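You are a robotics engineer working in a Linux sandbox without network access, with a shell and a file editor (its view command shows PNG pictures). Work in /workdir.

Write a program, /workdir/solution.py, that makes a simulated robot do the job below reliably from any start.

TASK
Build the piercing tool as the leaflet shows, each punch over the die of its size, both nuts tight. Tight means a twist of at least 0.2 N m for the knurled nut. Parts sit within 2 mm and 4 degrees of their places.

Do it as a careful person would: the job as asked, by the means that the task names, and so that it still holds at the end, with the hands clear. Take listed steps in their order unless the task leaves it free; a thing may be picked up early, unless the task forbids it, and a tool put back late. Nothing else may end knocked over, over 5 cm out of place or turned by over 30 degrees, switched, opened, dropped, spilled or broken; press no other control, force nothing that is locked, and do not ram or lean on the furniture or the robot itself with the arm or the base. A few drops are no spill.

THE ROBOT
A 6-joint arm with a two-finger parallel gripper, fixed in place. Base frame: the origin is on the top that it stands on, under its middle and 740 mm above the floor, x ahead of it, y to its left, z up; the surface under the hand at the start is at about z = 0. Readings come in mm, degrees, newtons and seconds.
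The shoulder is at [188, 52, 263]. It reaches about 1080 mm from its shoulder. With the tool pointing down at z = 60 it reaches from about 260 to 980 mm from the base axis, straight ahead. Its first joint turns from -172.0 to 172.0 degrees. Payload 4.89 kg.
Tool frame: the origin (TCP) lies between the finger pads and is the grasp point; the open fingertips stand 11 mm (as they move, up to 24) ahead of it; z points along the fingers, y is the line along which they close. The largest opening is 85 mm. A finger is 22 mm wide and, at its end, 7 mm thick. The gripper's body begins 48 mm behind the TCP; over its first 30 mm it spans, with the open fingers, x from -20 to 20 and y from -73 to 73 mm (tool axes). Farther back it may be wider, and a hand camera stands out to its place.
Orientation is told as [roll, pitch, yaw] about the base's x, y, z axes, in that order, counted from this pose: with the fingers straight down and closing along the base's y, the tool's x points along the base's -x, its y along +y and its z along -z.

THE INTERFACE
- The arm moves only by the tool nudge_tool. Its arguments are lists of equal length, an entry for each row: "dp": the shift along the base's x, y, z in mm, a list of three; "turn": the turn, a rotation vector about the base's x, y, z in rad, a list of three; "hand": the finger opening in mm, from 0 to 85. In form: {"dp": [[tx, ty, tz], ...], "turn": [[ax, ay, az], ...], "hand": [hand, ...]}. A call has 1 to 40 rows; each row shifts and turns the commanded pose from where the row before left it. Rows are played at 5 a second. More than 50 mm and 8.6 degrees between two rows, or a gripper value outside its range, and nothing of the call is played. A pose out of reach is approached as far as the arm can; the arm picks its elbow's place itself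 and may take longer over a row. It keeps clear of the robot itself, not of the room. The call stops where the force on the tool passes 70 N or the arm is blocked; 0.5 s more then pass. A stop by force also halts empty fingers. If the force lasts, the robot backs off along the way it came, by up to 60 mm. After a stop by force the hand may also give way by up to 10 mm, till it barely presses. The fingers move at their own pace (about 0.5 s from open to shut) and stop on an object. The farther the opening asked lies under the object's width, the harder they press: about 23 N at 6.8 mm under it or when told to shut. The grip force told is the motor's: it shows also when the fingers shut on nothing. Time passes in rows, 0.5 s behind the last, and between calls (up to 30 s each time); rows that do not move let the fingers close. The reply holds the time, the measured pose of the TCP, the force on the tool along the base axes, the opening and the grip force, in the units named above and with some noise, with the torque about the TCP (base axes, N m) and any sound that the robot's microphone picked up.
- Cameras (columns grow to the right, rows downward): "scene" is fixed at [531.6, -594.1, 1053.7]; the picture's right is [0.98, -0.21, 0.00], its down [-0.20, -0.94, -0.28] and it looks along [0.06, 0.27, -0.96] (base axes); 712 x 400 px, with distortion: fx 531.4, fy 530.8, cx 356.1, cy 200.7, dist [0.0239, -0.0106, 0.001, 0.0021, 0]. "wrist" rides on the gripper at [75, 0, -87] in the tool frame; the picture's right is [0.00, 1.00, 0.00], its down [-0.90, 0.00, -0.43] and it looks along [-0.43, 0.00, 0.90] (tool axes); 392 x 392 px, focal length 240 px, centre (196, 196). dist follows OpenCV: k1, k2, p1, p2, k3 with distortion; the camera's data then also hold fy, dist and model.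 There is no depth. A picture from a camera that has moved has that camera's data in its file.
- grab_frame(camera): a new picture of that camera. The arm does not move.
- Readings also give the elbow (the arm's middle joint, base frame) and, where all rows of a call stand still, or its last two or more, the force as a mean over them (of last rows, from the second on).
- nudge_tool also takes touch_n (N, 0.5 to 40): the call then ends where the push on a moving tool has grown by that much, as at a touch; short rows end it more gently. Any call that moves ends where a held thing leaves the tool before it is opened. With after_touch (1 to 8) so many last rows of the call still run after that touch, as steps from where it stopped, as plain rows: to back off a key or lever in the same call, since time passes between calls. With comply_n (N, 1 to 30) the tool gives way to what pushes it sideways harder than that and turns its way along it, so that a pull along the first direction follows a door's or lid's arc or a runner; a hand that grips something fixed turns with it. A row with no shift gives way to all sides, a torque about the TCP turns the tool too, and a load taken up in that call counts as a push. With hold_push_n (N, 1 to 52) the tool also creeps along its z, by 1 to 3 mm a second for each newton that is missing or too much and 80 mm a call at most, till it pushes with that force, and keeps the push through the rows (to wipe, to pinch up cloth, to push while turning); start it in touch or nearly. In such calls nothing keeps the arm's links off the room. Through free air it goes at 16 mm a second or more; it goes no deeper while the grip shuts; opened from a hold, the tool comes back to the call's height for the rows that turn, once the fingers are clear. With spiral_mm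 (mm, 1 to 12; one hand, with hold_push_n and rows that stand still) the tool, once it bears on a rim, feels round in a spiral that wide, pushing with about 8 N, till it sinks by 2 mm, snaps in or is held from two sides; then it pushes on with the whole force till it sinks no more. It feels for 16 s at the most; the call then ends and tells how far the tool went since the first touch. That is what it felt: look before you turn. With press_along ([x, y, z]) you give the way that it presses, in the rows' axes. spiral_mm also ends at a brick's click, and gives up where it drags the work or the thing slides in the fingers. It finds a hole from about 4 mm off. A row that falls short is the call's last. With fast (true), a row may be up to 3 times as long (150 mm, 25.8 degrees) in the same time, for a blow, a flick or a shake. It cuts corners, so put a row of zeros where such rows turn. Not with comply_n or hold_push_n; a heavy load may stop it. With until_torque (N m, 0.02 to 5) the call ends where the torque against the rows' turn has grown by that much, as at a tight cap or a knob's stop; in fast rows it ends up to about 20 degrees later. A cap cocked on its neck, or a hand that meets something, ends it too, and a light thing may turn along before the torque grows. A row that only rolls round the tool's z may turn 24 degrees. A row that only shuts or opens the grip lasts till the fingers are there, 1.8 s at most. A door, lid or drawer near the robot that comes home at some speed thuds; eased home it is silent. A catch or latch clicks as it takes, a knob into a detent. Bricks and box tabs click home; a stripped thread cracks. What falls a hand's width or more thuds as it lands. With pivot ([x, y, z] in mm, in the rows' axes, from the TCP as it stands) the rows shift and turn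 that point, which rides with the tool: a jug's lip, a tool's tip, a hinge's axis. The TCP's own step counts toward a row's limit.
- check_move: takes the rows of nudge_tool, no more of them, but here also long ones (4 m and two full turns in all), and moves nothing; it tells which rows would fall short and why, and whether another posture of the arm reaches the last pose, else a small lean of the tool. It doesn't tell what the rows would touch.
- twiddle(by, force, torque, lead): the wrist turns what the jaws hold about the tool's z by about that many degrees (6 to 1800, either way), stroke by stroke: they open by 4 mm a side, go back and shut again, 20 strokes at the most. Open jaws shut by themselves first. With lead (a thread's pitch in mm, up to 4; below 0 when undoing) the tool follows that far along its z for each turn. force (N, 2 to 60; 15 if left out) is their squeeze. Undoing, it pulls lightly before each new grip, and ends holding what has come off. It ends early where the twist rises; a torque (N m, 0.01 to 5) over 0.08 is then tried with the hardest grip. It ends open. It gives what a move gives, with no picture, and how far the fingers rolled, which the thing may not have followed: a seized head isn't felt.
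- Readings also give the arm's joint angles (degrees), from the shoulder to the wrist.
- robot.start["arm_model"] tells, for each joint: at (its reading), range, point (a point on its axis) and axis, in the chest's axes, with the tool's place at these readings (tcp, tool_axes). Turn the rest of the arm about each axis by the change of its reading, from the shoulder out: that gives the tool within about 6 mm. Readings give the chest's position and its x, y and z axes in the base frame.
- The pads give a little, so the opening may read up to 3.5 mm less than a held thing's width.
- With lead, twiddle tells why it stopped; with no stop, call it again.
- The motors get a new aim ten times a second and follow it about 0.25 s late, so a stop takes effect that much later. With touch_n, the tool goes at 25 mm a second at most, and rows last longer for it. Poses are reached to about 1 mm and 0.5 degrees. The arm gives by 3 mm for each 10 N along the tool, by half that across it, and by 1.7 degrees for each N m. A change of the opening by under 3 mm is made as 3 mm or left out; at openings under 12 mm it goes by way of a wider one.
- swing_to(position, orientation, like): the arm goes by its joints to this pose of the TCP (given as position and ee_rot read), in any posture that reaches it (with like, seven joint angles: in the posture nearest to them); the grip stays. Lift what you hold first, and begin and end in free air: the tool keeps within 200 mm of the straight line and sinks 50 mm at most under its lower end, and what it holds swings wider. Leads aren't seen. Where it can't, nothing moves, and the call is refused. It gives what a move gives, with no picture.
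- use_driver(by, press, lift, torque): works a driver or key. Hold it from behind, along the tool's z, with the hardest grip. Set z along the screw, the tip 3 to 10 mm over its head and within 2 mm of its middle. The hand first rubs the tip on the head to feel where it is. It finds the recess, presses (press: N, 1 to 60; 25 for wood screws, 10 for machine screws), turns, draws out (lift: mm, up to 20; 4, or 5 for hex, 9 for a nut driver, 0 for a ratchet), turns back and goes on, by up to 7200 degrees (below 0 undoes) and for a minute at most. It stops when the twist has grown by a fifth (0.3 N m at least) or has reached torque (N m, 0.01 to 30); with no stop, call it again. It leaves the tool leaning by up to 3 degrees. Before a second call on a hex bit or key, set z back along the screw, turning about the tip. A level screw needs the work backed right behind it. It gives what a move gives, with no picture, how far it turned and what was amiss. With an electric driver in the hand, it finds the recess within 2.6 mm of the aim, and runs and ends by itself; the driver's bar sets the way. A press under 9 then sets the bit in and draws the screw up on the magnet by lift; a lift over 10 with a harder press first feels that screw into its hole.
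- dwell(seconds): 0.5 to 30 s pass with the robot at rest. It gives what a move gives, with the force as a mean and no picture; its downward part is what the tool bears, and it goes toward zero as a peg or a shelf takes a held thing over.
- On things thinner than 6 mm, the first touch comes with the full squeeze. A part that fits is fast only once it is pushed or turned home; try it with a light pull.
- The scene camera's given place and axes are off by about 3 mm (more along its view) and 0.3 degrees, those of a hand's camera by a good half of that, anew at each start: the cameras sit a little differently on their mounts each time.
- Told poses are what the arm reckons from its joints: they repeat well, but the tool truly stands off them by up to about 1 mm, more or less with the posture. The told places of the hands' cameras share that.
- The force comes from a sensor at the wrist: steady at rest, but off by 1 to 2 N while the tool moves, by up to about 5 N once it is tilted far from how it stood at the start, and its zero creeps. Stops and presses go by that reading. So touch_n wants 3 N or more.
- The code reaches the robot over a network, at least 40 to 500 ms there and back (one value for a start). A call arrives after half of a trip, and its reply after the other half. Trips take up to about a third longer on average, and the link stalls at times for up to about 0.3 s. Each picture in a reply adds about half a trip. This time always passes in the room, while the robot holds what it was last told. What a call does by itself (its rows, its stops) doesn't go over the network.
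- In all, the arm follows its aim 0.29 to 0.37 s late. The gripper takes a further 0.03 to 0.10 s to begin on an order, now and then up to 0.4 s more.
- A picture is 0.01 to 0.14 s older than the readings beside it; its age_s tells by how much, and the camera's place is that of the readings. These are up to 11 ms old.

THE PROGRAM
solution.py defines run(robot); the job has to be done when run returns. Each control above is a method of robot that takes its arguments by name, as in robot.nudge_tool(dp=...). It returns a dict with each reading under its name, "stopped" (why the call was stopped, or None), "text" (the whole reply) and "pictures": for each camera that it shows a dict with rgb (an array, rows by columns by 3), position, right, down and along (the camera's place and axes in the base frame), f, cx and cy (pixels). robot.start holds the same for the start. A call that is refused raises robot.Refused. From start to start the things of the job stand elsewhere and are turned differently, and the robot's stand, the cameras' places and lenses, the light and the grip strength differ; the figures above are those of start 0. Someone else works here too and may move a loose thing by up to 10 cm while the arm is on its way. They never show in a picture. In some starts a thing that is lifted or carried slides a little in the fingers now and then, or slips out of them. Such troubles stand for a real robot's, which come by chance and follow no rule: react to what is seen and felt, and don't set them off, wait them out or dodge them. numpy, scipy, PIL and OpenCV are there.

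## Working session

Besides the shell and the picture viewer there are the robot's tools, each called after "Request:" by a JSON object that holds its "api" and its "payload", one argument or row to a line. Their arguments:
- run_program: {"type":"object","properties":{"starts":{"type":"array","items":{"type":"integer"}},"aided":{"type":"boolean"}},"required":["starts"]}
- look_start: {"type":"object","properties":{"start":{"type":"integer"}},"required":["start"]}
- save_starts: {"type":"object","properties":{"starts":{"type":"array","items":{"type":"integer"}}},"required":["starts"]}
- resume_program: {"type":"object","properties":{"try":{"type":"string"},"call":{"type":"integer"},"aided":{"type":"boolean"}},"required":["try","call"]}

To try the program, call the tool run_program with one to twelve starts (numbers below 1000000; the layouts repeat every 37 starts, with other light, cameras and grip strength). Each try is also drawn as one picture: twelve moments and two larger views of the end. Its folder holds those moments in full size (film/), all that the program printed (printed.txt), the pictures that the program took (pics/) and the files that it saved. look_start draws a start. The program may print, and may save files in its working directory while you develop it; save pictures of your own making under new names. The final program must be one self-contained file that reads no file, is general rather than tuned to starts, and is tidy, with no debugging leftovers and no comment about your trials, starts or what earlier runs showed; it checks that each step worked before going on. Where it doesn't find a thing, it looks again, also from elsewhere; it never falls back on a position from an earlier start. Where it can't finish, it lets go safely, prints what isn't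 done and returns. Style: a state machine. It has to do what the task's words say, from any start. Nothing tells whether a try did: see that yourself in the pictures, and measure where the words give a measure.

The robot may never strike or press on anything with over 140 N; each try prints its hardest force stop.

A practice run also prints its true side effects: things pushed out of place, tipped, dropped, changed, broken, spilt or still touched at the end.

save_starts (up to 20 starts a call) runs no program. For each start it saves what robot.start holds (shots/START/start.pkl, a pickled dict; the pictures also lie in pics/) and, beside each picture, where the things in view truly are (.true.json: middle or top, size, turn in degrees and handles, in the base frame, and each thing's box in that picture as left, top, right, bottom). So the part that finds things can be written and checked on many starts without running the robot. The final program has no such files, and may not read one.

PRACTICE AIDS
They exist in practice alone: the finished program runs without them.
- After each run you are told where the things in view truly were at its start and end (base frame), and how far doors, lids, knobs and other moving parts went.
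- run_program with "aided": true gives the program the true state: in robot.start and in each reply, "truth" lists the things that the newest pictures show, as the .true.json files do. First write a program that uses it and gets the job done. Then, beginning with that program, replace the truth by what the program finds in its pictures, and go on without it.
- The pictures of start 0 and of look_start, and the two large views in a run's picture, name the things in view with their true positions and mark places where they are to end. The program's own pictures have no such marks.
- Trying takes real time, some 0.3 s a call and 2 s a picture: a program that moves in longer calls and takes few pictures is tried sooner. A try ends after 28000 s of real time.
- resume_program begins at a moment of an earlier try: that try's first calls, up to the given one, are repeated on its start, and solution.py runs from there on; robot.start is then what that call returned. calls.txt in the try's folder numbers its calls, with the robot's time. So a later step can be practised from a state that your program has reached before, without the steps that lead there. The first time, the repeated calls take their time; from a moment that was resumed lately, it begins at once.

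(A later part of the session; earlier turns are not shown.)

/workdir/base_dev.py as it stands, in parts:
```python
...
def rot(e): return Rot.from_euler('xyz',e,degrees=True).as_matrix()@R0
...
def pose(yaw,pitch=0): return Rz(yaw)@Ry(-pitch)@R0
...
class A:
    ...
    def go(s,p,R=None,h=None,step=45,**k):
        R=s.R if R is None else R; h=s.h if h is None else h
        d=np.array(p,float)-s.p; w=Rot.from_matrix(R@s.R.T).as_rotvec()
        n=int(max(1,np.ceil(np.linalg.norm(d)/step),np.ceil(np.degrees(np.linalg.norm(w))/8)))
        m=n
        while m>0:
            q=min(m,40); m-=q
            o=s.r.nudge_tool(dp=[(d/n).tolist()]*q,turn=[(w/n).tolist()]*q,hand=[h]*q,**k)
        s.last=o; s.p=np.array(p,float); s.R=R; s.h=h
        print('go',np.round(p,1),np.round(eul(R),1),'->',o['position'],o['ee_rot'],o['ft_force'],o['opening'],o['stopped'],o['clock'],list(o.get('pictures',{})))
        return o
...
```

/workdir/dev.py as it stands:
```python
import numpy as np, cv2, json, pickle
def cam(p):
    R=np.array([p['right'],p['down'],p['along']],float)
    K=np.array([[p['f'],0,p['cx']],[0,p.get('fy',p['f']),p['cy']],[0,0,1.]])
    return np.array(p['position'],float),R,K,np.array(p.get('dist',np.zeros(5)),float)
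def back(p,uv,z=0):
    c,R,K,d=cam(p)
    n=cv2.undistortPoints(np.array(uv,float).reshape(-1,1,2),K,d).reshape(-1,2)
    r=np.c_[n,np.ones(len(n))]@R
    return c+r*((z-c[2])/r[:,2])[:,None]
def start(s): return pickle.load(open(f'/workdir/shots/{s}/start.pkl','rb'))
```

View /workdir/tmp/a.png

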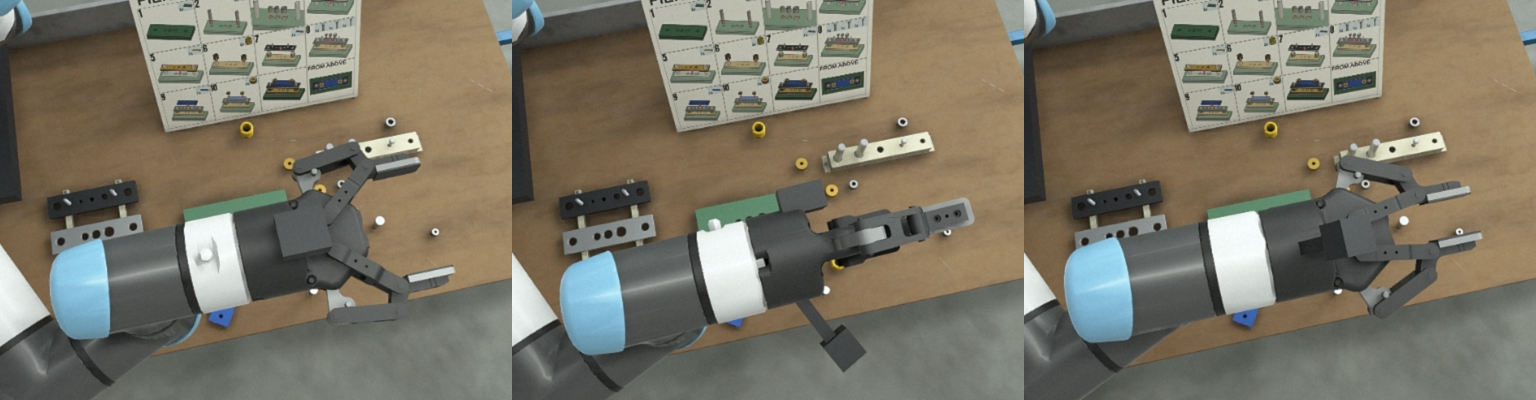

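```bash
cd /workdir; cat >> dev.py <<'EOF'
def proj(p,P):
    c,R,K,d=cam(p)
    q=(np.asarray(P,float).reshape(-1,3)-c)@R.T
    return cv2.projectPoints(q,np.zeros(3),np.zeros(3),K,d)[0].reshape(-1,2)
def rect(p,o,ex,ey,xr,yr,s=6,grid=10):
    xs=np.arange(xr[0],xr[1],1/s); ys=np.arange(yr[1],yr[0],-1/s)
    X,Y=np.meshgrid(xs,ys); P=np.array(o)+X[...,None]*np.array(ex)+Y[...,None]*np.array(ey)
    uv=proj(p,P).reshape(*X.shape,2).astype(np.float32)-0.5
    im=cv2.remap(p['rgb'][...,::-1],uv[...,0],uv[...,1],cv2.INTER_CUBIC)
    if grid:
        for x in np.arange(np.ceil(xr[0]/grid)*grid,xr[1],grid):
            i=int(round((x-xr[0])*s)); cv2.line(im,(i,0),(i,8),(0,0,255),1); cv2.putText(im,str(int(x)),(i-8,20),0,0.35,(0,0,255),1)
            for y in np.arange(np.ceil(yr[0]/grid)*grid,yr[1],grid): cv2.circle(im,(i,int(round((yr[1]-y)*s))),1,(0,0,255),-1)
        for y in np.arange(np.ceil(yr[0]/grid)*grid,yr[1],grid):
            i=int(round((yr[1]-y)*s)); cv2.putText(im,str(int(y)),(2,i+3),0,0.35,(0,0,255),1)
    return im
def load(run,n,c='wrist'): return pickle.load(open(f'/workdir/runs/{run}/{n}.pkl','rb'))['pictures'][c]
EOF
python3 -c "
from dev import *
r='005_start0'
a=np.radians(3)
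ims=[rect(load(r,'bol3'),[550,-330,22],[1,0,0],[0,1,0],(-110,110),(-20,20),7),
rect(load(r,'die0'),[270,-298,19],[1,0,0],[0,1,0],(-110,110),(-28,28),7),
rect(load(r,'str0'),[272,-445,20],[np.cos(a),np.sin(a),0],[-np.sin(a),np.cos(a),0],(-110,110),(-28,28),7),
rect(load(r,'pp0'),[270,-224,20],[1,0,0],[0,1,0],(-110,110),(-28,28),7)]
cv2.imwrite('tmp/a.png',np.vstack(ims))
def side(n,o,w,h0,h1,s=8):
    p=load(r,n); d=np.array(o)-p['position']; d[2]=0; d/=np.linalg.norm(d)
    print(n,np.degrees(np.arctan2(p['position'][2]-20,np.linalg.norm((np.array(o)-p['position'])[:2]))))
    return rect(p,o,[d[1],-d[0],0],[0,0,1],(-w,w),(h0,h1),s,5)
ims=[side('mp1',[660,-498,0],16,-10,70),side('lp1',[816,-395,0],16,-10,70),side('nut1',[724,-301,0],18,-10,70),side('nut1',[771,-297,0],16,-10,70),side('sp0',[885,-240,0],16,-10,70),side('pil0',[795,-240,30],16,-10,70),side('pp1',[316,-224,0],16,-10,70)]
cv2.imwrite('tmp/b.png',np.hstack(ims))
"
```

```text
mp1 32.53517388929369
lp1 28.119114707466522
nut1 18.332357105567826
nut1 14.470247922035004
sp0 43.887536239281154
pil0 50.063383941363035
pp1 30.573849329224117
```

View /workdir/tmp/a.png

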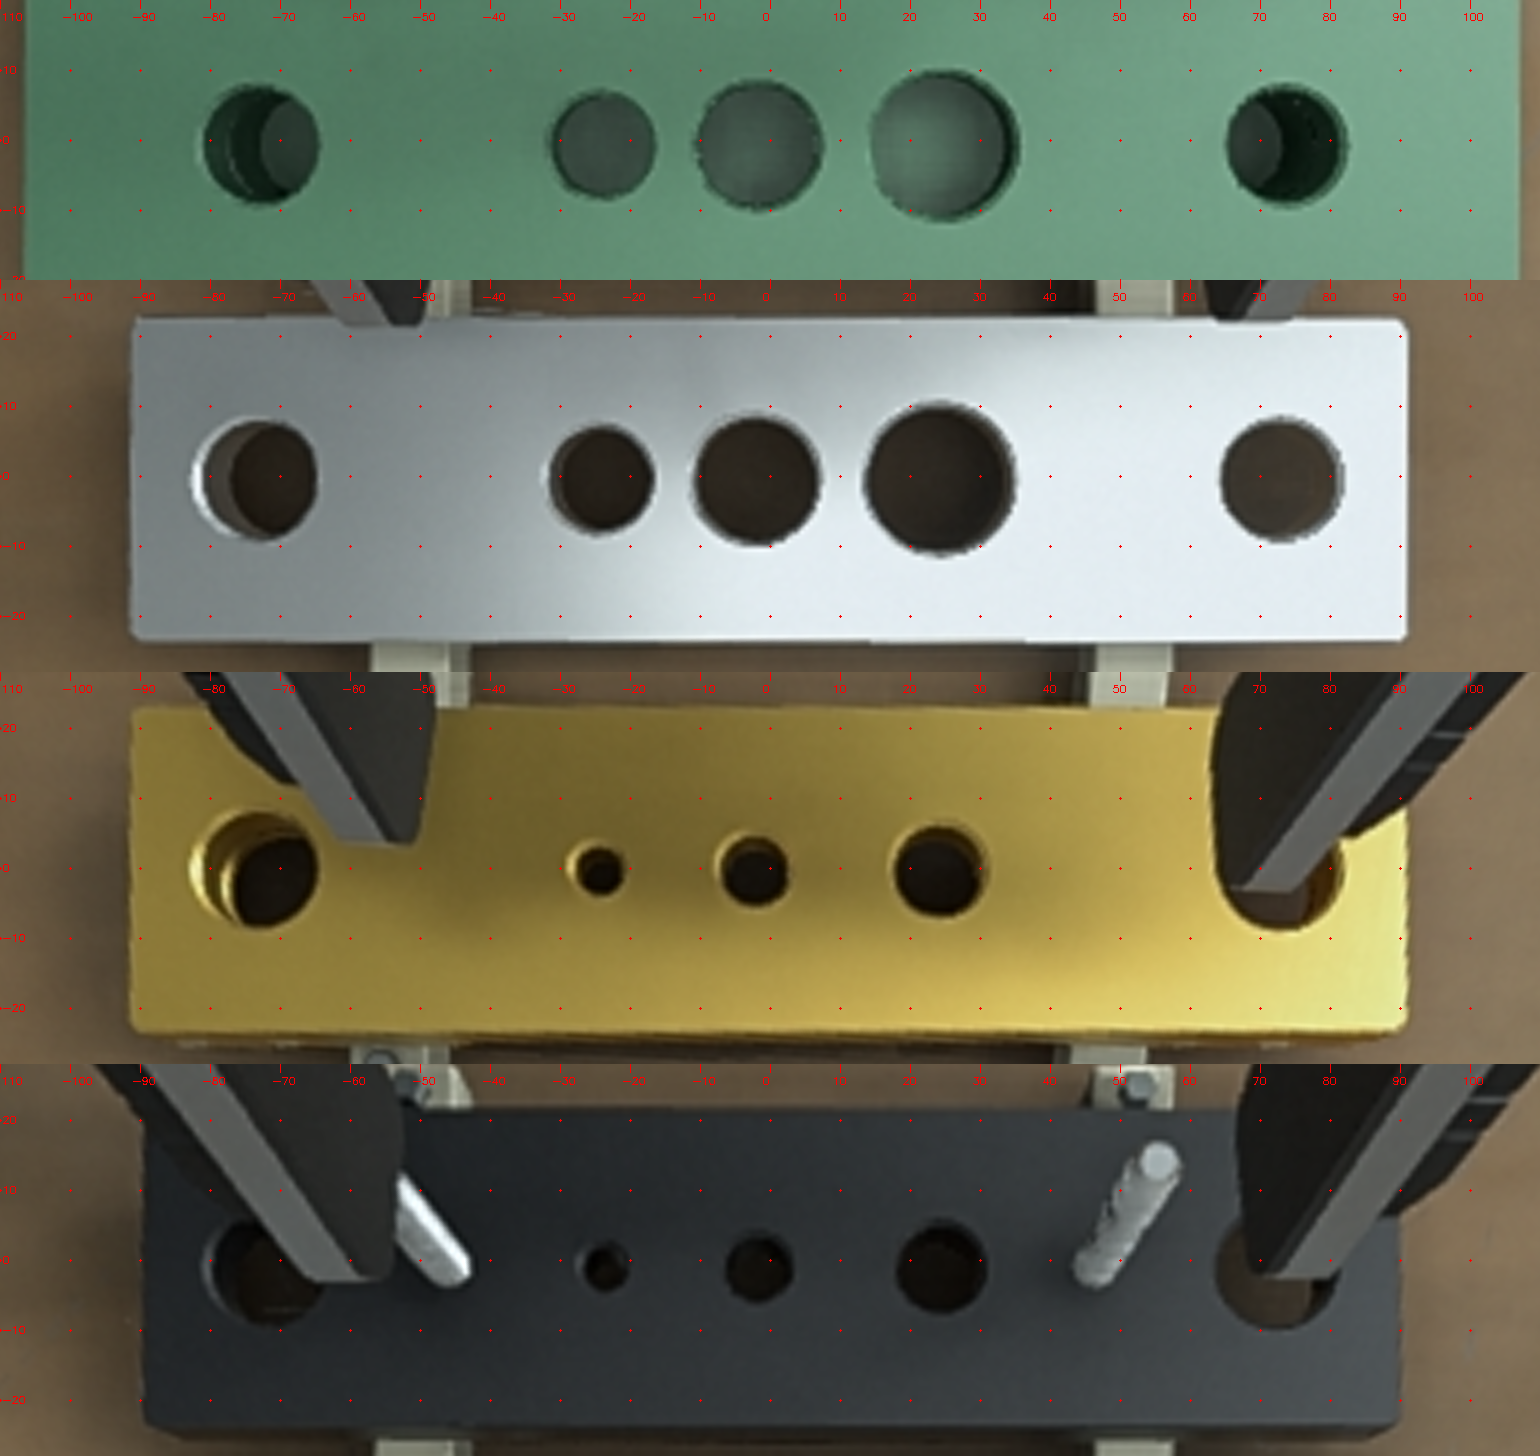

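View /workdir/tmp/b.png

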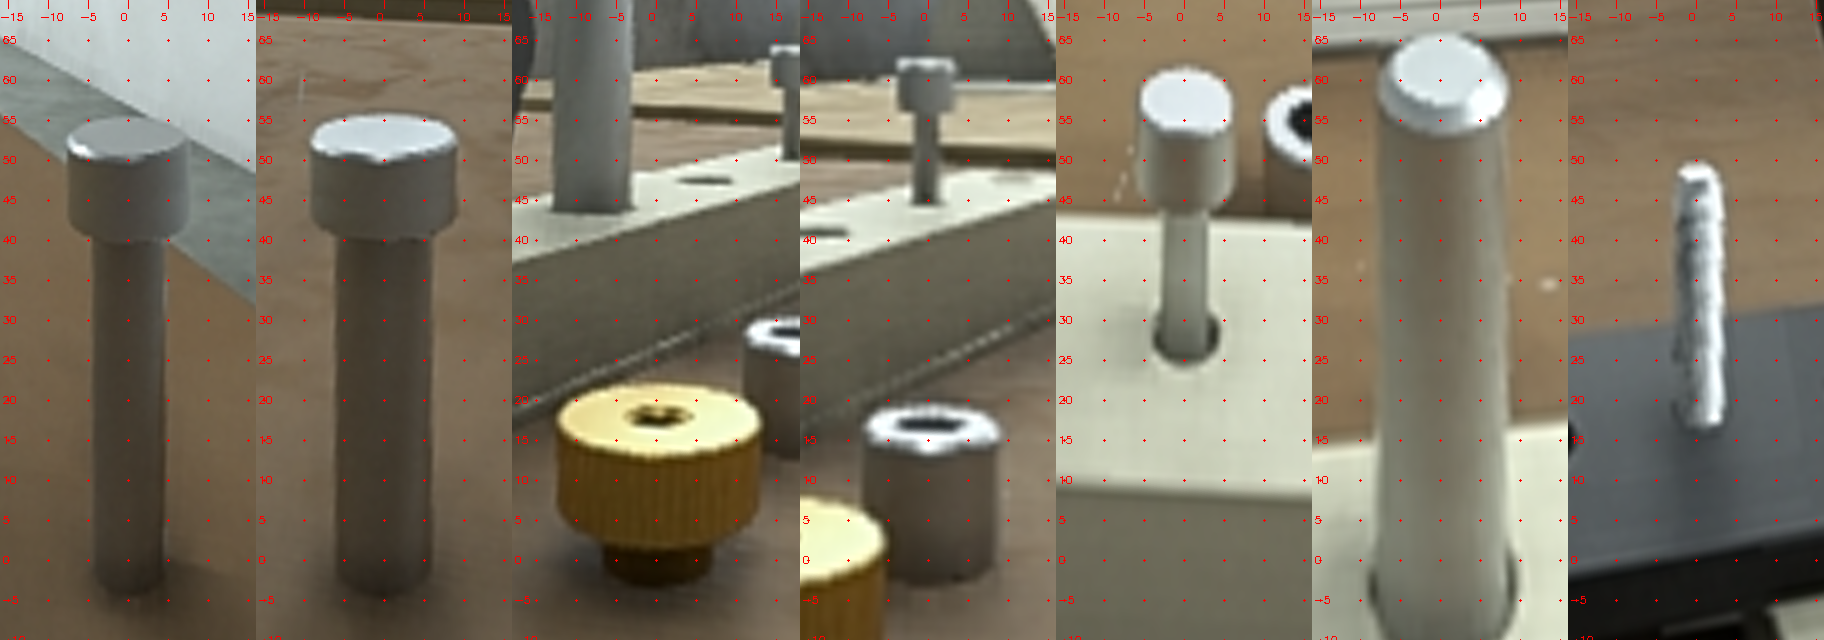

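```bash
cd /workdir
python3 -c "
from dev import *
from base_dev import rot
import re
r='005_start0'
st=[([685.6,-512.9,623.7],[-172.6,-88.0,172.4]),([686.5,-513.9,624.1],[-90.6,-9.7,92.3])]
R=rot(st[0][1]); a=rect(load(r,'hand0','scene'),st[0][0],R[:,2],R[:,1],(-310,40),(-85,85),4,20)
R=rot(st[1][1]); b=rect(load(r,'hand1','scene'),st[1][0],R[:,2],R[:,0],(-310,40),(-85,125),4,20)
cv2.imwrite('tmp/a.png',np.vstack([a,b]))
ims=[rect(start(s)['pictures']['scene'],[0,0,100],[1,0,0],[0,1,0],(-250,350),(-300,300),0.8,50) for s in (1,17,9,50,35,2)]
cv2.imwrite('tmp/b.png',np.vstack([np.hstack(ims[:3]),np.hstack(ims[3:])]))
"
```

```text
(no output)
```

View /workdir/tmp/a.png

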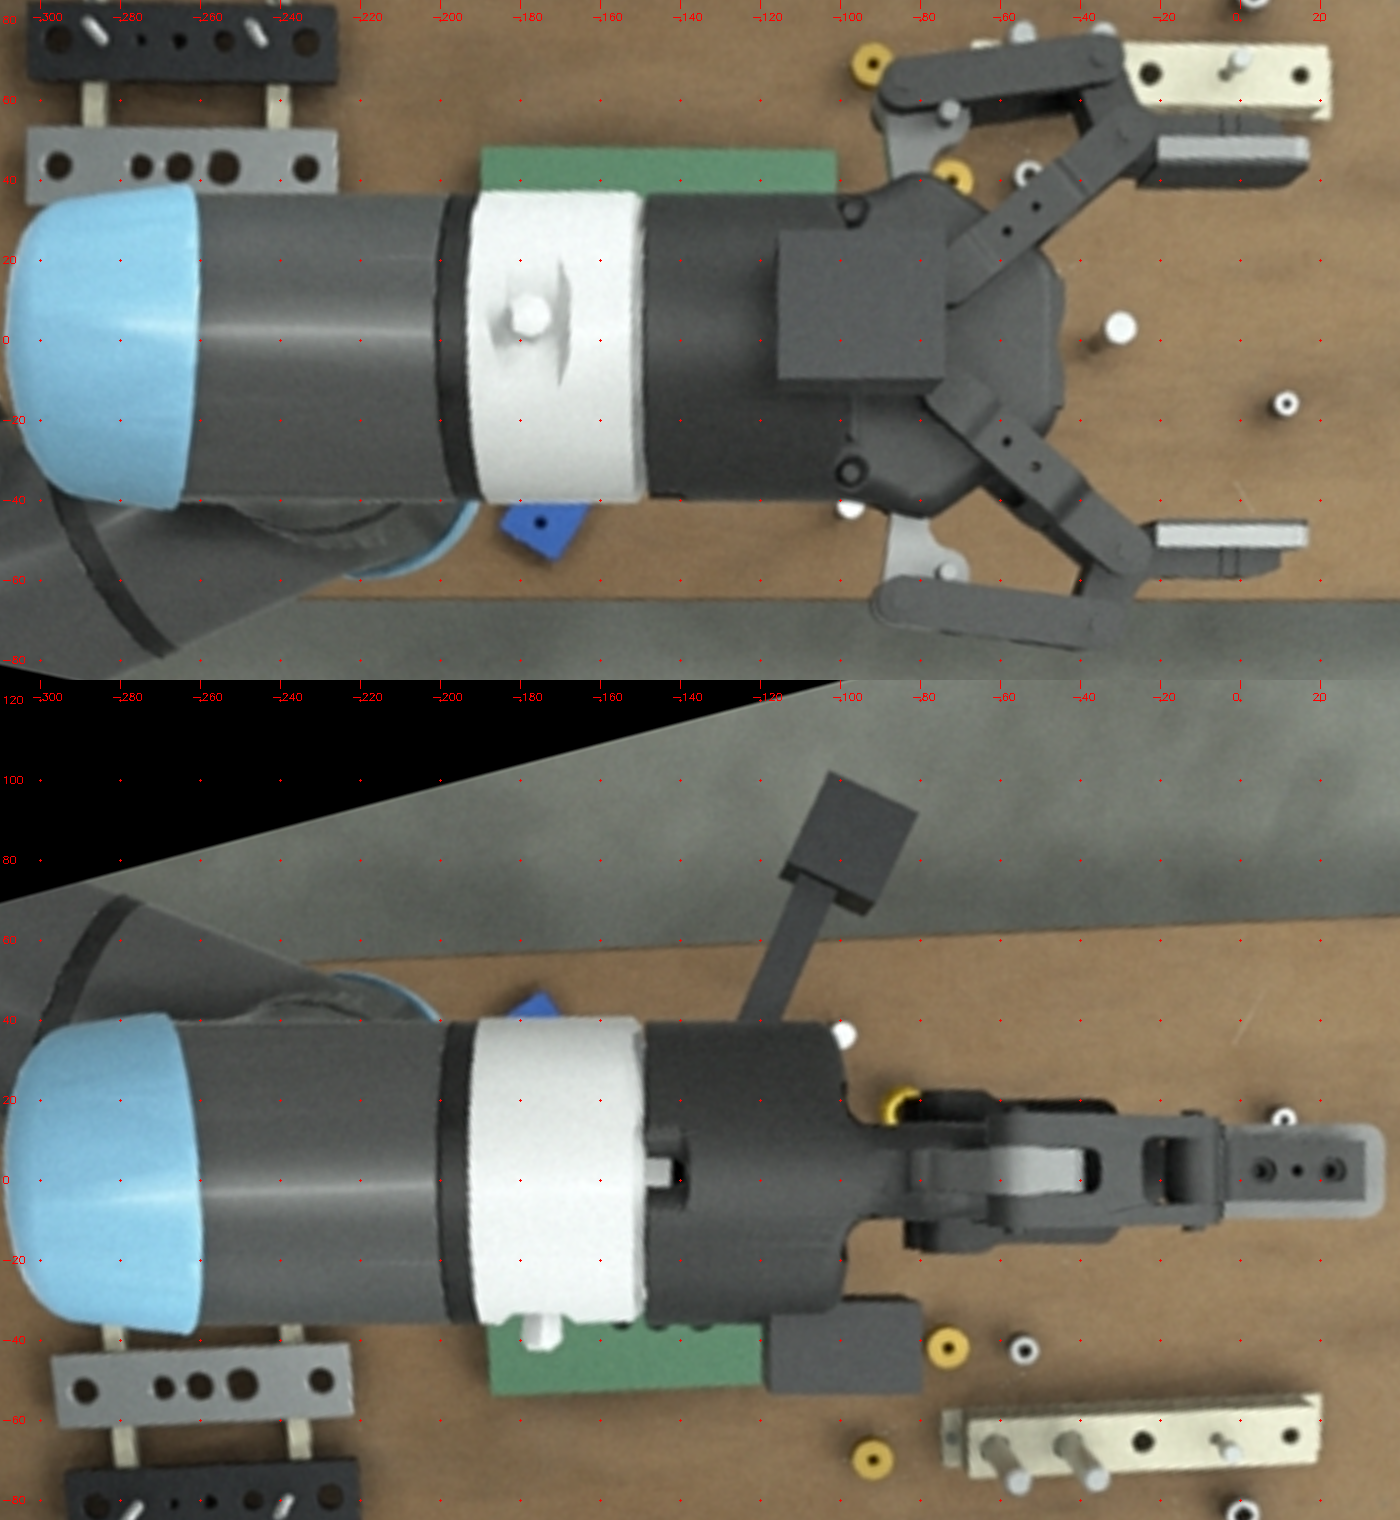

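View /workdir/tmp/b.png

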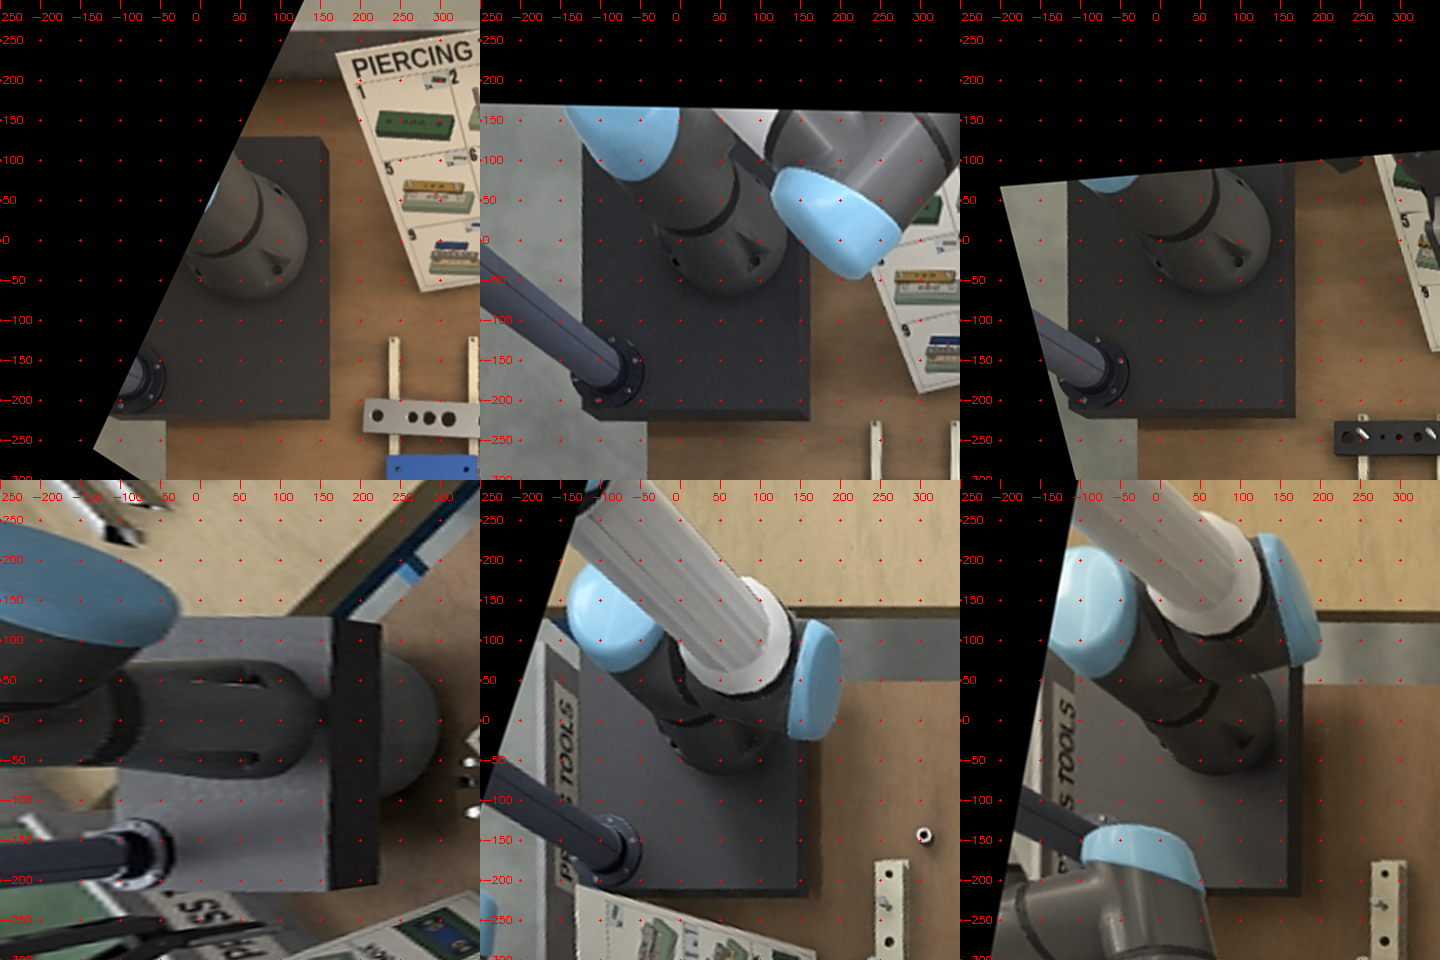

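```bash
cd /workdir
cat base_dev.py > solution.py; cat >> solution.py <<'EOF'
def run(robot):
    a=A(robot)
    def N(dp,h=85,turn=None,**k):
        t=time.time()
        o=robot.nudge_tool(dp=dp,turn=turn or [[0,0,0]]*len(dp),hand=[h]*len(dp),**k)
        print(len(dp),dp[0],k,'->',o['position'],o['ee_rot'],o['ft_force'],o.get('mean force'),o['opening'],o['grip_force'],o['stopped'],o['clock'],round(time.time()-t,2)); return o
    Z=[[0,0,0]]
    a.go([550,-360,150],pose(0,0))
    N(Z);N(Z*2);N(Z*5)
    for d in (0.2,0.2,0.5,-0.2,-0.2,-0.5,30,-30): N([[d,0,0]]+Z*2)
    for d in (0.2,0.2,-0.2,-0.2): N([[0,d,d]]+Z*2)
    for d in (0.002,0.002,-0.002,-0.002): N(Z*3,turn=[[d,d,d]]+Z*2)
    o=robot.check_move(dp=[[-200,0,-100],[-100,100,0],[-60,100,0]],turn=Z*3,hand=[85]*3); print(o)
    o=robot.check_move(dp=[[200,0,-100],[300,0,0]],turn=Z*2,hand=[85]*2); print(o)
    o=robot.check_move(dp=[[20,0,-10]],turn=[[0,0,3]],hand=[85]); print(o)
    o=robot.check_move(dp=[[20,0,-10]],turn=Z,hand=[85]); print(o)
    N([[0,0,-45]]*2+Z*3,14)
    o=N([[0,0,-1]]*30,14,touch_n=4); print(o['text'])
    N(Z*3,14); N([[0,0,-1]]+Z*3,14);N([[0,0,-1]]+Z*3,14); N([[0,0,10]]+Z*3,14)
    o=N([[0,0,-5]]*5,14,touch_n=4)
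    N(Z*3,14); N([[0,0,10]]+Z*3,14)
    o=N([[0,0,-2]]*10,14,touch_n=4)
    o=N(Z*5,14,hold_push_n=10); print(o['text'])
    N(Z*3,14); N([[0,0,10]]+Z*3,14)
    N([[0,0,30]]*2)
    t=time.time(); robot.grab_frame(camera='wrist'); print(time.time()-t)
    t=time.time(); robot.grab_frame(camera='scene'); print(time.time()-t)
    N(Z*40)
EOF
```

```text
(no output)
```

Request:
{"api": "run_program", "payload": {
  "starts": [0]
}}

```text
start 0: the program ran to its end; ended at 66 s after 41 calls; force stops 0; side effects: none; picture: runs/007_start0/film.png
truly, at the start (base frame, mm): guide pillar middle [750.0, -240.0, 48.0], turned 0.0 degrees; guide pillar middle [795.0, -240.0, 48.0], turned 0.0 degrees; small die bush middle [926.0, -433.0, 9.0], turned -23.0 degrees; medium die bush middle [771.0, -297.0, 9.0], turned -175.0 degrees; large die bush middle [906.0, -186.0, 9.0], turned -30.0 degrees; die plate middle [270.0, -298.0, 15.0], turned 0.0 degrees; stripper plate middle [272.0, -445.0, 15.0], turned 3.0 degrees; die spring middle [701.0, -448.0, 15.0], turned 85.0 degrees; die spring middle [606.0, -140.0, 15.0], turned -159.0 degrees; punch plate middle [270.0, -224.0, 29.0], turned 0.0 degrees; small punch middle [885.0, -240.0, 31.0], turned 0.0 degrees; medium punch middle [660.0, -498.0, 27.0], turned -105.0 degrees; large punch middle [816.0, -395.0, 27.0], turned -152.0 degrees; backing plate middle [503.0, -465.0, 5.0], turned -121.0 degrees; knurled nut middle [677.0, -232.0, 9.0], turned 14.0 degrees; knurled nut middle [724.0, -301.0, 9.0], turned -60.0 degrees
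truly, at the end (base frame, mm): guide pillar middle [750.0, -240.0, 48.0], turned 0.0 degrees; guide pillar middle [795.0, -240.0, 48.0], turned 0.0 degrees; small die bush middle [926.0, -433.0, 9.0], turned -23.0 degrees; medium die bush middle [771.0, -297.0, 9.0], turned -175.0 degrees; large die bush middle [906.0, -186.0, 9.0], turned -30.0 degrees; die plate middle [270.0, -298.0, 15.0], turned 0.0 degrees; stripper plate middle [272.0, -445.0, 15.0], turned 3.0 degrees; die spring middle [701.0, -448.0, 15.0], turned 85.0 degrees; die spring middle [606.0, -140.0, 15.0], turned -159.0 degrees; punch plate middle [270.0, -224.0, 29.0], turned 0.0 degrees; small punch middle [885.0, -240.0, 31.0], turned 0.0 degrees; medium punch middle [660.0, -498.0, 27.0], turned -105.0 degrees; large punch middle [816.0, -395.0, 27.0], turned -152.0 degrees; backing plate middle [413.0, -466.0, 5.0], turned -114.0 degrees; knurled nut middle [677.0, -232.0, 9.0], turned 14.0 degrees; knurled nut middle [724.0, -301.0, 9.0], turned -60.0 degrees
 0.0, 0.0], [0.0, 1.0, 0.0], [0.0, 0.0, 1.0]]
stopped in row 17: the force on the tool changed by as much as was asked; the commanded pose now lies on the row's line, as far along as the tool got
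3 [0, 0, 0] {} -> [550.2, -359.9, 46.8] [0.0, 0.1, 0.0] [0.0, 0.1, 1.1] [0.13, 0.06, 1.13] 14.0 0.1 None 38.2 1.81
4 [0, 0, -1] {} -> [550.1, -360.0, 46.7] [0.0, 0.1, 0.0] [-0.7, 0.4, 3.3] [-0.49, 0.49, 3.41] 14.0 0.1 None 39.9 1.02
4 [0, 0, -1] {} -> [550.1, -360.0, 46.7] [0.0, 0.1, 0.0] [-1.3, 1.3, 6.0] [-1.06, 1.21, 5.9] 14.0 0.1 None 41.5 0.97
4 [0, 0, 10] {} -> [550.1, -359.9, 54.7] [0.0, 0.1, 0.0] [0.0, 0.3, -0.1] [-0.11, 0.35, -0.05] 14.0 0.1 None 43.2 0.86
5 [0, 0, -5] {'touch_n': 4} -> [550.0, -359.9, 46.6] [0.0, 0.1, 0.0] [-0.3, 0.4, 1.8] None 14.0 0.0 stopped in row 4: the force on the tool changed by as much as was asked; the commanded pose now lies on the row's line, as far along as the tool got 44.7 1.48
3 [0, 0, 0] {} -> [550.0, -359.9, 46.6] [0.0, 0.1, 0.0] [0.0, 0.1, 1.3] [-0.13, 0.23, 1.15] 14.0 0.1 None 46.2 0.9
4 [0, 0, 10] {} -> [550.1, -359.9, 56.7] [0.0, 0.1, 0.0] [0.4, 0.2, -0.1] [0.21, 0.42, -0.08] 14.0 0.0 None 47.9 1.16
10 [0, 0, -2] {'touch_n': 4} -> [550.1, -360.3, 46.6] [0.0, 0.1, 0.0] [-0.1, 0.2, 1.3] None 14.0 0.0 stopped in row 7: the force on the tool changed by as much as was asked; the commanded pose now lies on the row's line, as far along as the tool got 50.1 1.64
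5 [0, 0, 0] {'hold_push_n': 10} -> [550.1, -360.3, 46.5] [0.0, 0.1, 0.0] [-2.7, 2.2, 10.5] [-2.2, 2.03, 9.15] 14.0 0.3 None 52.0 2.3
clock: 52.0
position: [550.1, -360.3, 46.5]
ee_rot: [0.0, 0.1, 0.0]
ft_force: [-2.7, 2.2, 10.5]
mean force: [-2.2, 2.03, 9.15]
moment: [0.05, -0.05, 0.02]
opening: 14.0
grip_force: 0.3
joint angles: [-49.0, 37.2, 0.0, 105.7, 142.9, 90.1, -49.0]
elbow: [234.0, -189.8, 601.0]
joints allow a turn about the tool's z of: [220.0, -120.0]
chest position: [0.2, -0.2, 262.9]
chest axes: [[1.0, 0.0, 0.0002], [0.0, 1.0, -0.0001], [-0.0002, 0.0001, 1.0]]
3 [0, 0, 0] {} -> [550.1, -360.3, 46.5] [0.0, 0.1, 0.0] [-2.7, 2.4, 10.5] [-2.49, 2.29, 10.67] 14.0 0.2 None 53.5 1.21
4 [0, 0, 10] {} -> [549.8, -359.8, 52.7] [0.0, 0.1, 0.0] [0.2, 0.1, 0.0] [0.07, 0.15, -0.12] 14.0 0.1 None 55.1 1.14
2 [0, 0, 30] {} -> [549.8, -360.0, 113.5] [-0.1, 0.0, 0.0] [-0.1, 0.0, -0.2] None 85.2 0.0 None 56.4 1.91
0.8152627944946289
1.0251522064208984
40 [0, 0, 0] {} -> [549.8, -360.0, 113.4] [-0.1, 0.0, 0.0] [0.0, -0.2, -0.1] [-0.15, -0.14, -0.06] 85.2 0.0 None 65.9 4.77
```

```bash
cd /workdir; d=$(ls -d runs/*_start0 | tail -1); echo $d; cut -c1-600 $d/printed.txt | grep -v -e '^chest' -e '^elbow'
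```

```text
runs/007_start0
go [ 550 -360  150] [0. 0. 0.] -> [550.1, -359.8, 150.0] [-0.1, 0.2, 0.0] [-0.2, -0.3, 0.2] 85.2 None 2.0 []
1 [0, 0, 0] {} -> [550.1, -360.0, 150.2] [-0.1, 0.0, 0.0] [-0.4, 0.1, 0.3] [-0.42, 0.0, 0.3] 85.2 0.0 None 3.1 0.59
2 [0, 0, 0] {} -> [550.1, -360.0, 150.2] [-0.1, 0.0, 0.0] [-0.6, -0.2, 0.2] [-0.44, 0.01, 0.3] 85.2 0.0 None 4.4 0.67
5 [0, 0, 0] {} -> [550.1, -360.0, 150.2] [-0.1, 0.0, 0.0] [-0.4, -0.1, 0.0] [-0.45, -0.01, 0.25] 85.2 0.1 None 6.2 0.81
3 [0.2, 0, 0] {} -> [550.1, -360.0, 150.1] [-0.1, 0.0, 0.0] [-0.5, -0.1, 0.1] [-0.42, -0.01, 0.26] 85.2 0.0 None 7.7 1.54
3 [0.2, 0, 0] {} -> [550.2, -360.0, 150.2] [-0.1, 0.0, 0.0] [-0.3, 0.0, 0.2] [-0.43, -0.03, 0.27] 85.2 0.0 None 9.2 0.71
3 [0.5, 0, 0] {} -> [551.3, -360.2, 150.2] [-0.1, 0.0, 0.0] [-0.4, -0.2, 0.1] [-0.28, -0.01, 0.31] 85.2 0.0 None 10.7 0.8
3 [-0.2, 0, 0] {} -> [551.2, -360.2, 150.2] [-0.1, 0.0, 0.0] [-0.3, 0.0, 0.2] [-0.3, -0.02, 0.17] 85.2 0.0 None 12.2 0.7
3 [-0.2, 0, 0] {} -> [550.2, -359.9, 150.0] [-0.1, 0.0, 0.0] [0.3, -0.2, 0.4] [0.02, -0.24, 0.31] 85.2 0.0 None 13.6 1.33
3 [-0.5, 0, 0] {} -> [550.3, -359.9, 150.0] [-0.1, 0.0, 0.0] [0.2, -0.2, 0.2] [0.06, -0.27, 0.34] 85.2 0.0 None 15.1 0.6
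3 [30, 0, 0] {} -> [579.8, -359.8, 150.1] [-0.1, 0.0, 0.0] [-0.4, 0.2, 0.0] [0.0, 0.07, 0.05] 85.2 0.1 None 16.6 0.91
3 [-30, 0, 0] {} -> [550.2, -359.7, 150.3] [-0.1, 0.0, 0.0] [0.0, 0.1, 0.0] [-0.41, -0.1, 0.2] 85.2 0.1 None 18.1 0.64
3 [0, 0.2, 0.2] {} -> [550.3, -359.6, 150.2] [-0.1, 0.0, 0.0] [0.2, 0.1, 0.1] [0.25, -0.16, 0.1] 85.2 0.0 None 19.6 1.49
3 [0, 0.2, 0.2] {} -> [550.3, -359.6, 150.2] [-0.1, 0.0, 0.0] [0.2, -0.1, -0.1] [0.29, -0.14, 0.07] 85.2 0.0 None 21.1 0.68
3 [0, -0.2, -0.2] {} -> [550.3, -359.6, 150.2] [-0.1, 0.0, 0.0] [0.1, 0.1, 0.1] [0.29, -0.09, 0.02] 85.2 0.0 None 22.5 0.65
3 [0, -0.2, -0.2] {} -> [550.3, -359.6, 150.2] [-0.1, 0.0, 0.0] [0.2, -0.1, 0.2] [0.28, -0.16, 0.08] 85.2 0.0 None 24.0 0.62
3 [0, 0, 0] {} -> [550.3, -359.6, 150.2] [-0.1, 0.0, 0.0] [0.3, -0.1, 0.1] [0.28, -0.11, 0.11] 85.2 0.0 None 25.5 1.47
3 [0, 0, 0] {} -> [550.3, -359.6, 150.2] [-0.1, 0.0, 0.0] [0.2, -0.1, 0.2] [0.28, -0.12, 0.12] 85.2 0.1 None 27.0 0.67
3 [0, 0, 0] {} -> [550.3, -359.6, 150.2] [-0.1, 0.0, 0.0] [0.3, -0.2, 0.1] [0.3, -0.1, 0.12] 85.2 0.0 None 28.5 0.67
3 [0, 0, 0] {} -> [550.3, -359.6, 150.2] [-0.1, 0.0, 0.0] [0.3, 0.1, 0.0] [0.27, -0.08, 0.1] 85.2 0.0 None 29.9 0.7
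{'stopped': None, 'text': "would fall short: row 3 (row 3: the arm would meet the robot's body; short by 74.0 mm and 0.0 degrees; another posture of the arm reaches the last pose)", 'would fall short': "row 3 (row 3: the arm would meet the robot's body; short by 74.0 mm and 0.0 degrees; another posture of the arm reaches the last pose)", 'pictures': {}}
{'stopped': None, 'text': 'would fall short: row 2 (row 2: joint 3 at its end (1 is at the shoulder); short by 135.0 mm and 0.0 degrees; no clear posture reaches the last pose from here)', 'would fall short': 'row 2 (row 2: joint 3 at its end (1 is at the shoulder); short by 135.0 mm and 0.0 degrees; no clear posture reaches the last pose from here)', 'pictures': {}}
{'stopped': None, 'text': 'would fall short: row 1 (row 1: joint 6 at its end (1 is at the shoulder); short by 5.0 mm and 44.0 degrees; another posture of the arm reaches the last pose)', 'would fall short': 'row 1 (row 1: joint 6 at its end (1 is at the shoulder); short by 5.0 mm and 44.0 degrees; another posture of the arm reaches the last pose)', 'pictures': {}}
{'stopped': None, 'text': 'every row is in reach', 'every row is in reach': '', 'pictures': {}}
5 [0, 0, -45] {} -> [549.9, -359.7, 59.7] [0.0, 0.1, 0.0] [0.0, 0.1, 0.9] [0.22, -0.23, 0.26] 14.0 0.0 None 32.6 1.6
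30 [0, 0, -1] {'touch_n': 4} -> [550.2, -359.9, 46.8] [0.0, 0.1, 0.0] [-0.1, 0.2, 1.6] None 14.0 0.0 stopped in row 17: the force on the tool changed by as much as was asked; the commanded pose now lies on the row's line, as far along as the tool got 36.7 2.13
clock: 36.7
position: [550.2, -359.9, 46.8]
ee_rot: [0.0, 0.1, 0.0]
ft_force: [-0.1, 0.2, 1.6]
moment: [-0.05, -0.04, 0.0]
opening: 14.0
grip_force: 0.0
joint angles: [-49.0, 37.2, 0.0, 105.7, 142.9, 90.1, -49.0]
joints allow a turn about the tool's z of: [220.0, -120.0]
stopped in row 17: the force on the tool changed by as much as was asked; the commanded pose now lies on the row's line, as far along as the tool got
3 [0, 0, 0] {} -> [550.2, -359.9, 46.8] [0.0, 0.1, 0.0] [0.0, 0.1, 1.1] [0.13, 0.06, 1.13] 14.0 0.1 None 38.2 1.81
4 [0, 0, -1] {} -> [550.1, -360.0, 46.7] [0.0, 0.1, 0.0] [-0.7, 0.4, 3.3] [-0.49, 0.49, 3.41] 14.0 0.1 None 39.9 1.02
4 [0, 0, -1] {} -> [550.1, -360.0, 46.7] [0.0, 0.1, 0.0] [-1.3, 1.3, 6.0] [-1.06, 1.21, 5.9] 14.0 0.1 None 41.5 0.97
4 [0, 0, 10] {} -> [550.1, -359.9, 54.7] [0.0, 0.1, 0.0] [0.0, 0.3, -0.1] [-0.11, 0.35, -0.05] 14.0 0.1 None 43.2 0.86
5 [0, 0, -5] {'touch_n': 4} -> [550.0, -359.9, 46.6] [0.0, 0.1, 0.0] [-0.3, 0.4, 1.8] None 14.0 0.0 stopped in row 4: the force on the tool changed by as much as was asked; the commanded pose now lies on the row's line, as far along as the tool got 44.7 1.48
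3 [0, 0, 0] {} -> [550.0, -359.9, 46.6] [0.0, 0.1, 0.0] [0.0, 0.1, 1.3] [-0.13, 0.23, 1.15] 14.0 0.1 None 46.2 0.9
4 [0, 0, 10] {} -> [550.1, -359.9, 56.7] [0.0, 0.1, 0.0] [0.4, 0.2, -0.1] [0.21, 0.42, -0.08] 14.0 0.0 None 47.9 1.16
10 [0, 0, -2] {'touch_n': 4} -> [550.1, -360.3, 46.6] [0.0, 0.1, 0.0] [-0.1, 0.2, 1.3] None 14.0 0.0 stopped in row 7: the force on the tool changed by as much as was asked; the commanded pose now lies on the row's line, as far along as the tool got 50.1 1.64
5 [0, 0, 0] {'hold_push_n': 10} -> [550.1, -360.3, 46.5] [0.0, 0.1, 0.0] [-2.7, 2.2, 10.5] [-2.2, 2.03, 9.15] 14.0 0.3 None 52.0 2.3
clock: 52.0
position: [550.1, -360.3, 46.5]
ee_rot: [0.0, 0.1, 0.0]
ft_force: [-2.7, 2.2, 10.5]
mean force: [-2.2, 2.03, 9.15]
moment: [0.05, -0.05, 0.02]
opening: 14.0
grip_force: 0.3
joint angles: [-49.0, 37.2, 0.0, 105.7, 142.9, 90.1, -49.0]
joints allow a turn about the tool's z of: [220.0, -120.0]
3 [0, 0, 0] {} -> [550.1, -360.3, 46.5] [0.0, 0.1, 0.0] [-2.7, 2.4, 10.5] [-2.49, 2.29, 10.67] 14.0 0.2 None 53.5 1.21
4 [0, 0, 10] {} -> [549.8, -359.8, 52.7] [0.0, 0.1, 0.0] [0.2, 0.1, 0.0] [0.07, 0.15, -0.12] 14.0 0.1 None 55.1 1.14
2 [0, 0, 30] {} -> [549.8, -360.0, 113.5] [-0.1, 0.0, 0.0] [-0.1, 0.0, -0.2] None 85.2 0.0 None 56.4 1.91
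0.8152627944946289
1.0251522064208984
40 [0, 0, 0] {} -> [549.8, -360.0, 113.4] [-0.1, 0.0, 0.0] [0.0, -0.2, -0.1] [-0.15, -0.14, -0.06] 85.2 0.0 None 65.9 4.77
```

```bash
cd /workdir
cat >> dev.py <<'EOF'
import os,glob
STARTS=sorted(int(os.path.basename(d)) for d in glob.glob('/workdir/shots/*') if os.path.exists(d+'/start.pkl'))
def truth(s):
    T=json.load(open(f'/workdir/shots/{s}/pics/000_scene.true.json'))['things']
    return T
def bolster_truth(s):
    T=truth(s); p=[t for t in T if t['name']=='guide pillar'][0]; a=np.radians(p['yaw'])
    ex=np.array([np.cos(a),np.sin(a),0]); ey=np.array([-np.sin(a),np.cos(a),0])
    return np.array([*p['centre'][:2],0])-200*ex-90*ey,ex,ey
EOF
python3 - <<'EOF'
from dev import *
from collections import defaultdict
S=defaultdict(list)
for s in STARTS:
    p=start(s)['pictures']['scene']; L=np.log(p['rgb'].astype(np.float32)+8)
    tone=np.dstack([L.mean(2),L[...,0]-L[...,2],L[...,1]-(L[...,0]+L[...,2])/2])
    def at(P):
        uv=proj(p,P).astype(int); ok=(uv[:,0]>0)&(uv[:,0]<711)&(uv[:,1]>0)&(uv[:,1]<399); uv=uv[ok]
        return tone[uv[:,1],uv[:,0]]
    o,ex,ey=bolster_truth(s)
    g=np.array([(u,v) for u in range(-150,450,10) for v in range(-170,150,10)])
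    t=at(o+g[:,:1]*ex+g[:,1:]*ey); ref=np.median(t,0); S['table'].append(ref)
    S['table p10'].append(np.percentile(t,20,axis=0)-ref);S['table p90'].append(np.percentile(t,85,axis=0)-ref)
    S['bolster'].append(np.median(at([o+u*ex+25*ey+[0,0,22] for u in range(-90,90,10)]),0)-ref)
    S['holder'].append(np.median(at([o+u*ex+90*ey+[0,0,28] for u in (305,312,318,358,362)]),0)-ref)
    S['leaflet'].append(np.percentile(at([o+u*ex+v*ey+[0,0,0] for u in range(0,150,5) for v in range(300,400,5)]),70,axis=0)-ref)
    for t in truth(s):
        a=np.radians(t['yaw']); e=np.array([np.cos(a),np.sin(a),0]); f=np.array([-e[1],e[0],0]); c=np.array([*t['centre'][:2],t['foot_top_z'][1]])
        if 'plate' in t['name']:
            if t['tilt']: continue
            c[2]=t['foot_top_z'][0]+10
            v=at([c+u*e+v*f for u in range(-55,55,10) for v in (-15,15)])
        elif 'punch' in t['name'] or 'pillar' in t['name']: v=at([c])
        else:
            r=t['size'][0]/2*(0.8 if 'nut' not in t['name'] else 0.65); v=at([c+r*np.array([np.cos(b),np.sin(b),0]) for b in np.arange(0,6.2,0.5)])
        if len(v): S[t['name']].append(np.median(v,0)-ref)
np.set_printoptions(precision=2,suppress=True,linewidth=200)
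for k,v in S.items():
    q=np.nanpercentile(v,[0,5,50,95,100],axis=0); print(f'{k:16}', 'l',q[:,0],'a',q[:,1],'b',q[:,2])
EOF
```

```text
table            l [4.26 4.39 4.6  4.82 4.93] a [0.34 0.38 0.48 0.57 0.6 ] b [0.01 0.02 0.04 0.05 0.06]
table p10        l [-0.22 -0.18 -0.12 -0.09 -0.08] a [-0.37 -0.31 -0.16 -0.04 -0.04] b [-0.02 -0.02 -0.01 -0.01 -0.01]
table p90        l [0.06 0.07 0.09 0.15 0.21] a [0.02 0.02 0.03 0.04 0.04] b [0.01 0.02 0.03 0.09 0.11]
bolster          l [-0.07 -0.04  0.    0.17  0.27] a [-0.62 -0.6  -0.56 -0.54 -0.48] b [0.15 0.2  0.24 0.26 0.27]
holder           l [-1.08  0.43  0.65  0.73  0.76] a [-0.37 -0.34 -0.32 -0.29 -0.24] b [-0.01  0.    0.01  0.02  0.03]
leaflet          l [-0.25  0.29  0.47  0.58  0.79] a [-0.38 -0.37 -0.34 -0.28 -0.1 ] b [-0.01 -0.01  0.01  0.04  0.05]
guide pillar     l [-0.85 -0.11  0.47  0.66  0.86] a [-0.5  -0.48 -0.43 -0.07  0.02] b [-0.04 -0.04 -0.02 -0.    0.01]
small die bush   l [-0.51 -0.35  0.    0.59  0.75] a [-0.45 -0.41 -0.22 -0.03  0.  ] b [-0.04 -0.04 -0.02 -0.01 -0.  ]
medium die bush  l [-0.74 -0.36 -0.06  0.66  0.71] a [-0.5  -0.43 -0.28 -0.03 -0.03] b [-0.04 -0.04 -0.02 -0.01 -0.  ]
large die bush   l [-1.09 -0.65 -0.07  0.61  0.83] a [-0.47 -0.45 -0.25 -0.03  0.02] b [-0.04 -0.04 -0.02 -0.    0.01]
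die plate        l [-0.75 -0.01  0.21  0.47  0.85] a [-0.51 -0.49 -0.47 -0.38 -0.28] b [-0.03 -0.03 -0.02 -0.01 -0.01]
stripper plate   l [-0.64 -0.07  0.1   0.43  0.52] a [0.29 0.3  0.41 0.43 0.44] b [0.12 0.16 0.21 0.23 0.23]
die spring       l [-0.79 -0.47 -0.08  0.36  0.48] a [-0.4   0.15  0.44  1.01  1.21] b [-0.03  0.06  0.23  0.46  0.57]
punch plate      l [-0.93 -0.8  -0.66 -0.39  0.45] a [-0.8  -0.51 -0.49 -0.41 -0.35] b [-0.04 -0.04 -0.03 -0.02  0.04]
small punch      l [-1.71 -0.54  0.53  0.72  0.77] a [-0.49 -0.47 -0.38 -0.04  0.04] b [-0.03 -0.03 -0.01  0.02  0.04]
medium punch     l [-0.48 -0.22  0.54  0.89  1.02] a [-0.53 -0.49 -0.42 -0.1   0.  ] b [-0.06 -0.04 -0.03 -0.    0.02]
large punch      l [-0.24 -0.04  0.61  0.93  0.98] a [-0.57 -0.49 -0.44 -0.23 -0.05] b [-0.05 -0.04 -0.03 -0.01 -0.  ]
backing plate    l [-0.59 -0.31 -0.05  0.15  0.17] a [-1.55 -1.49 -1.33 -1.07 -0.41] b [-0.11 -0.11 -0.09 -0.07 -0.04]
knurled nut      l [-0.64 -0.28  0.15  0.61  0.67] a [-0.44  0.06  0.26  0.39  0.58] b [-0.    0.09  0.17  0.2   0.25]
```

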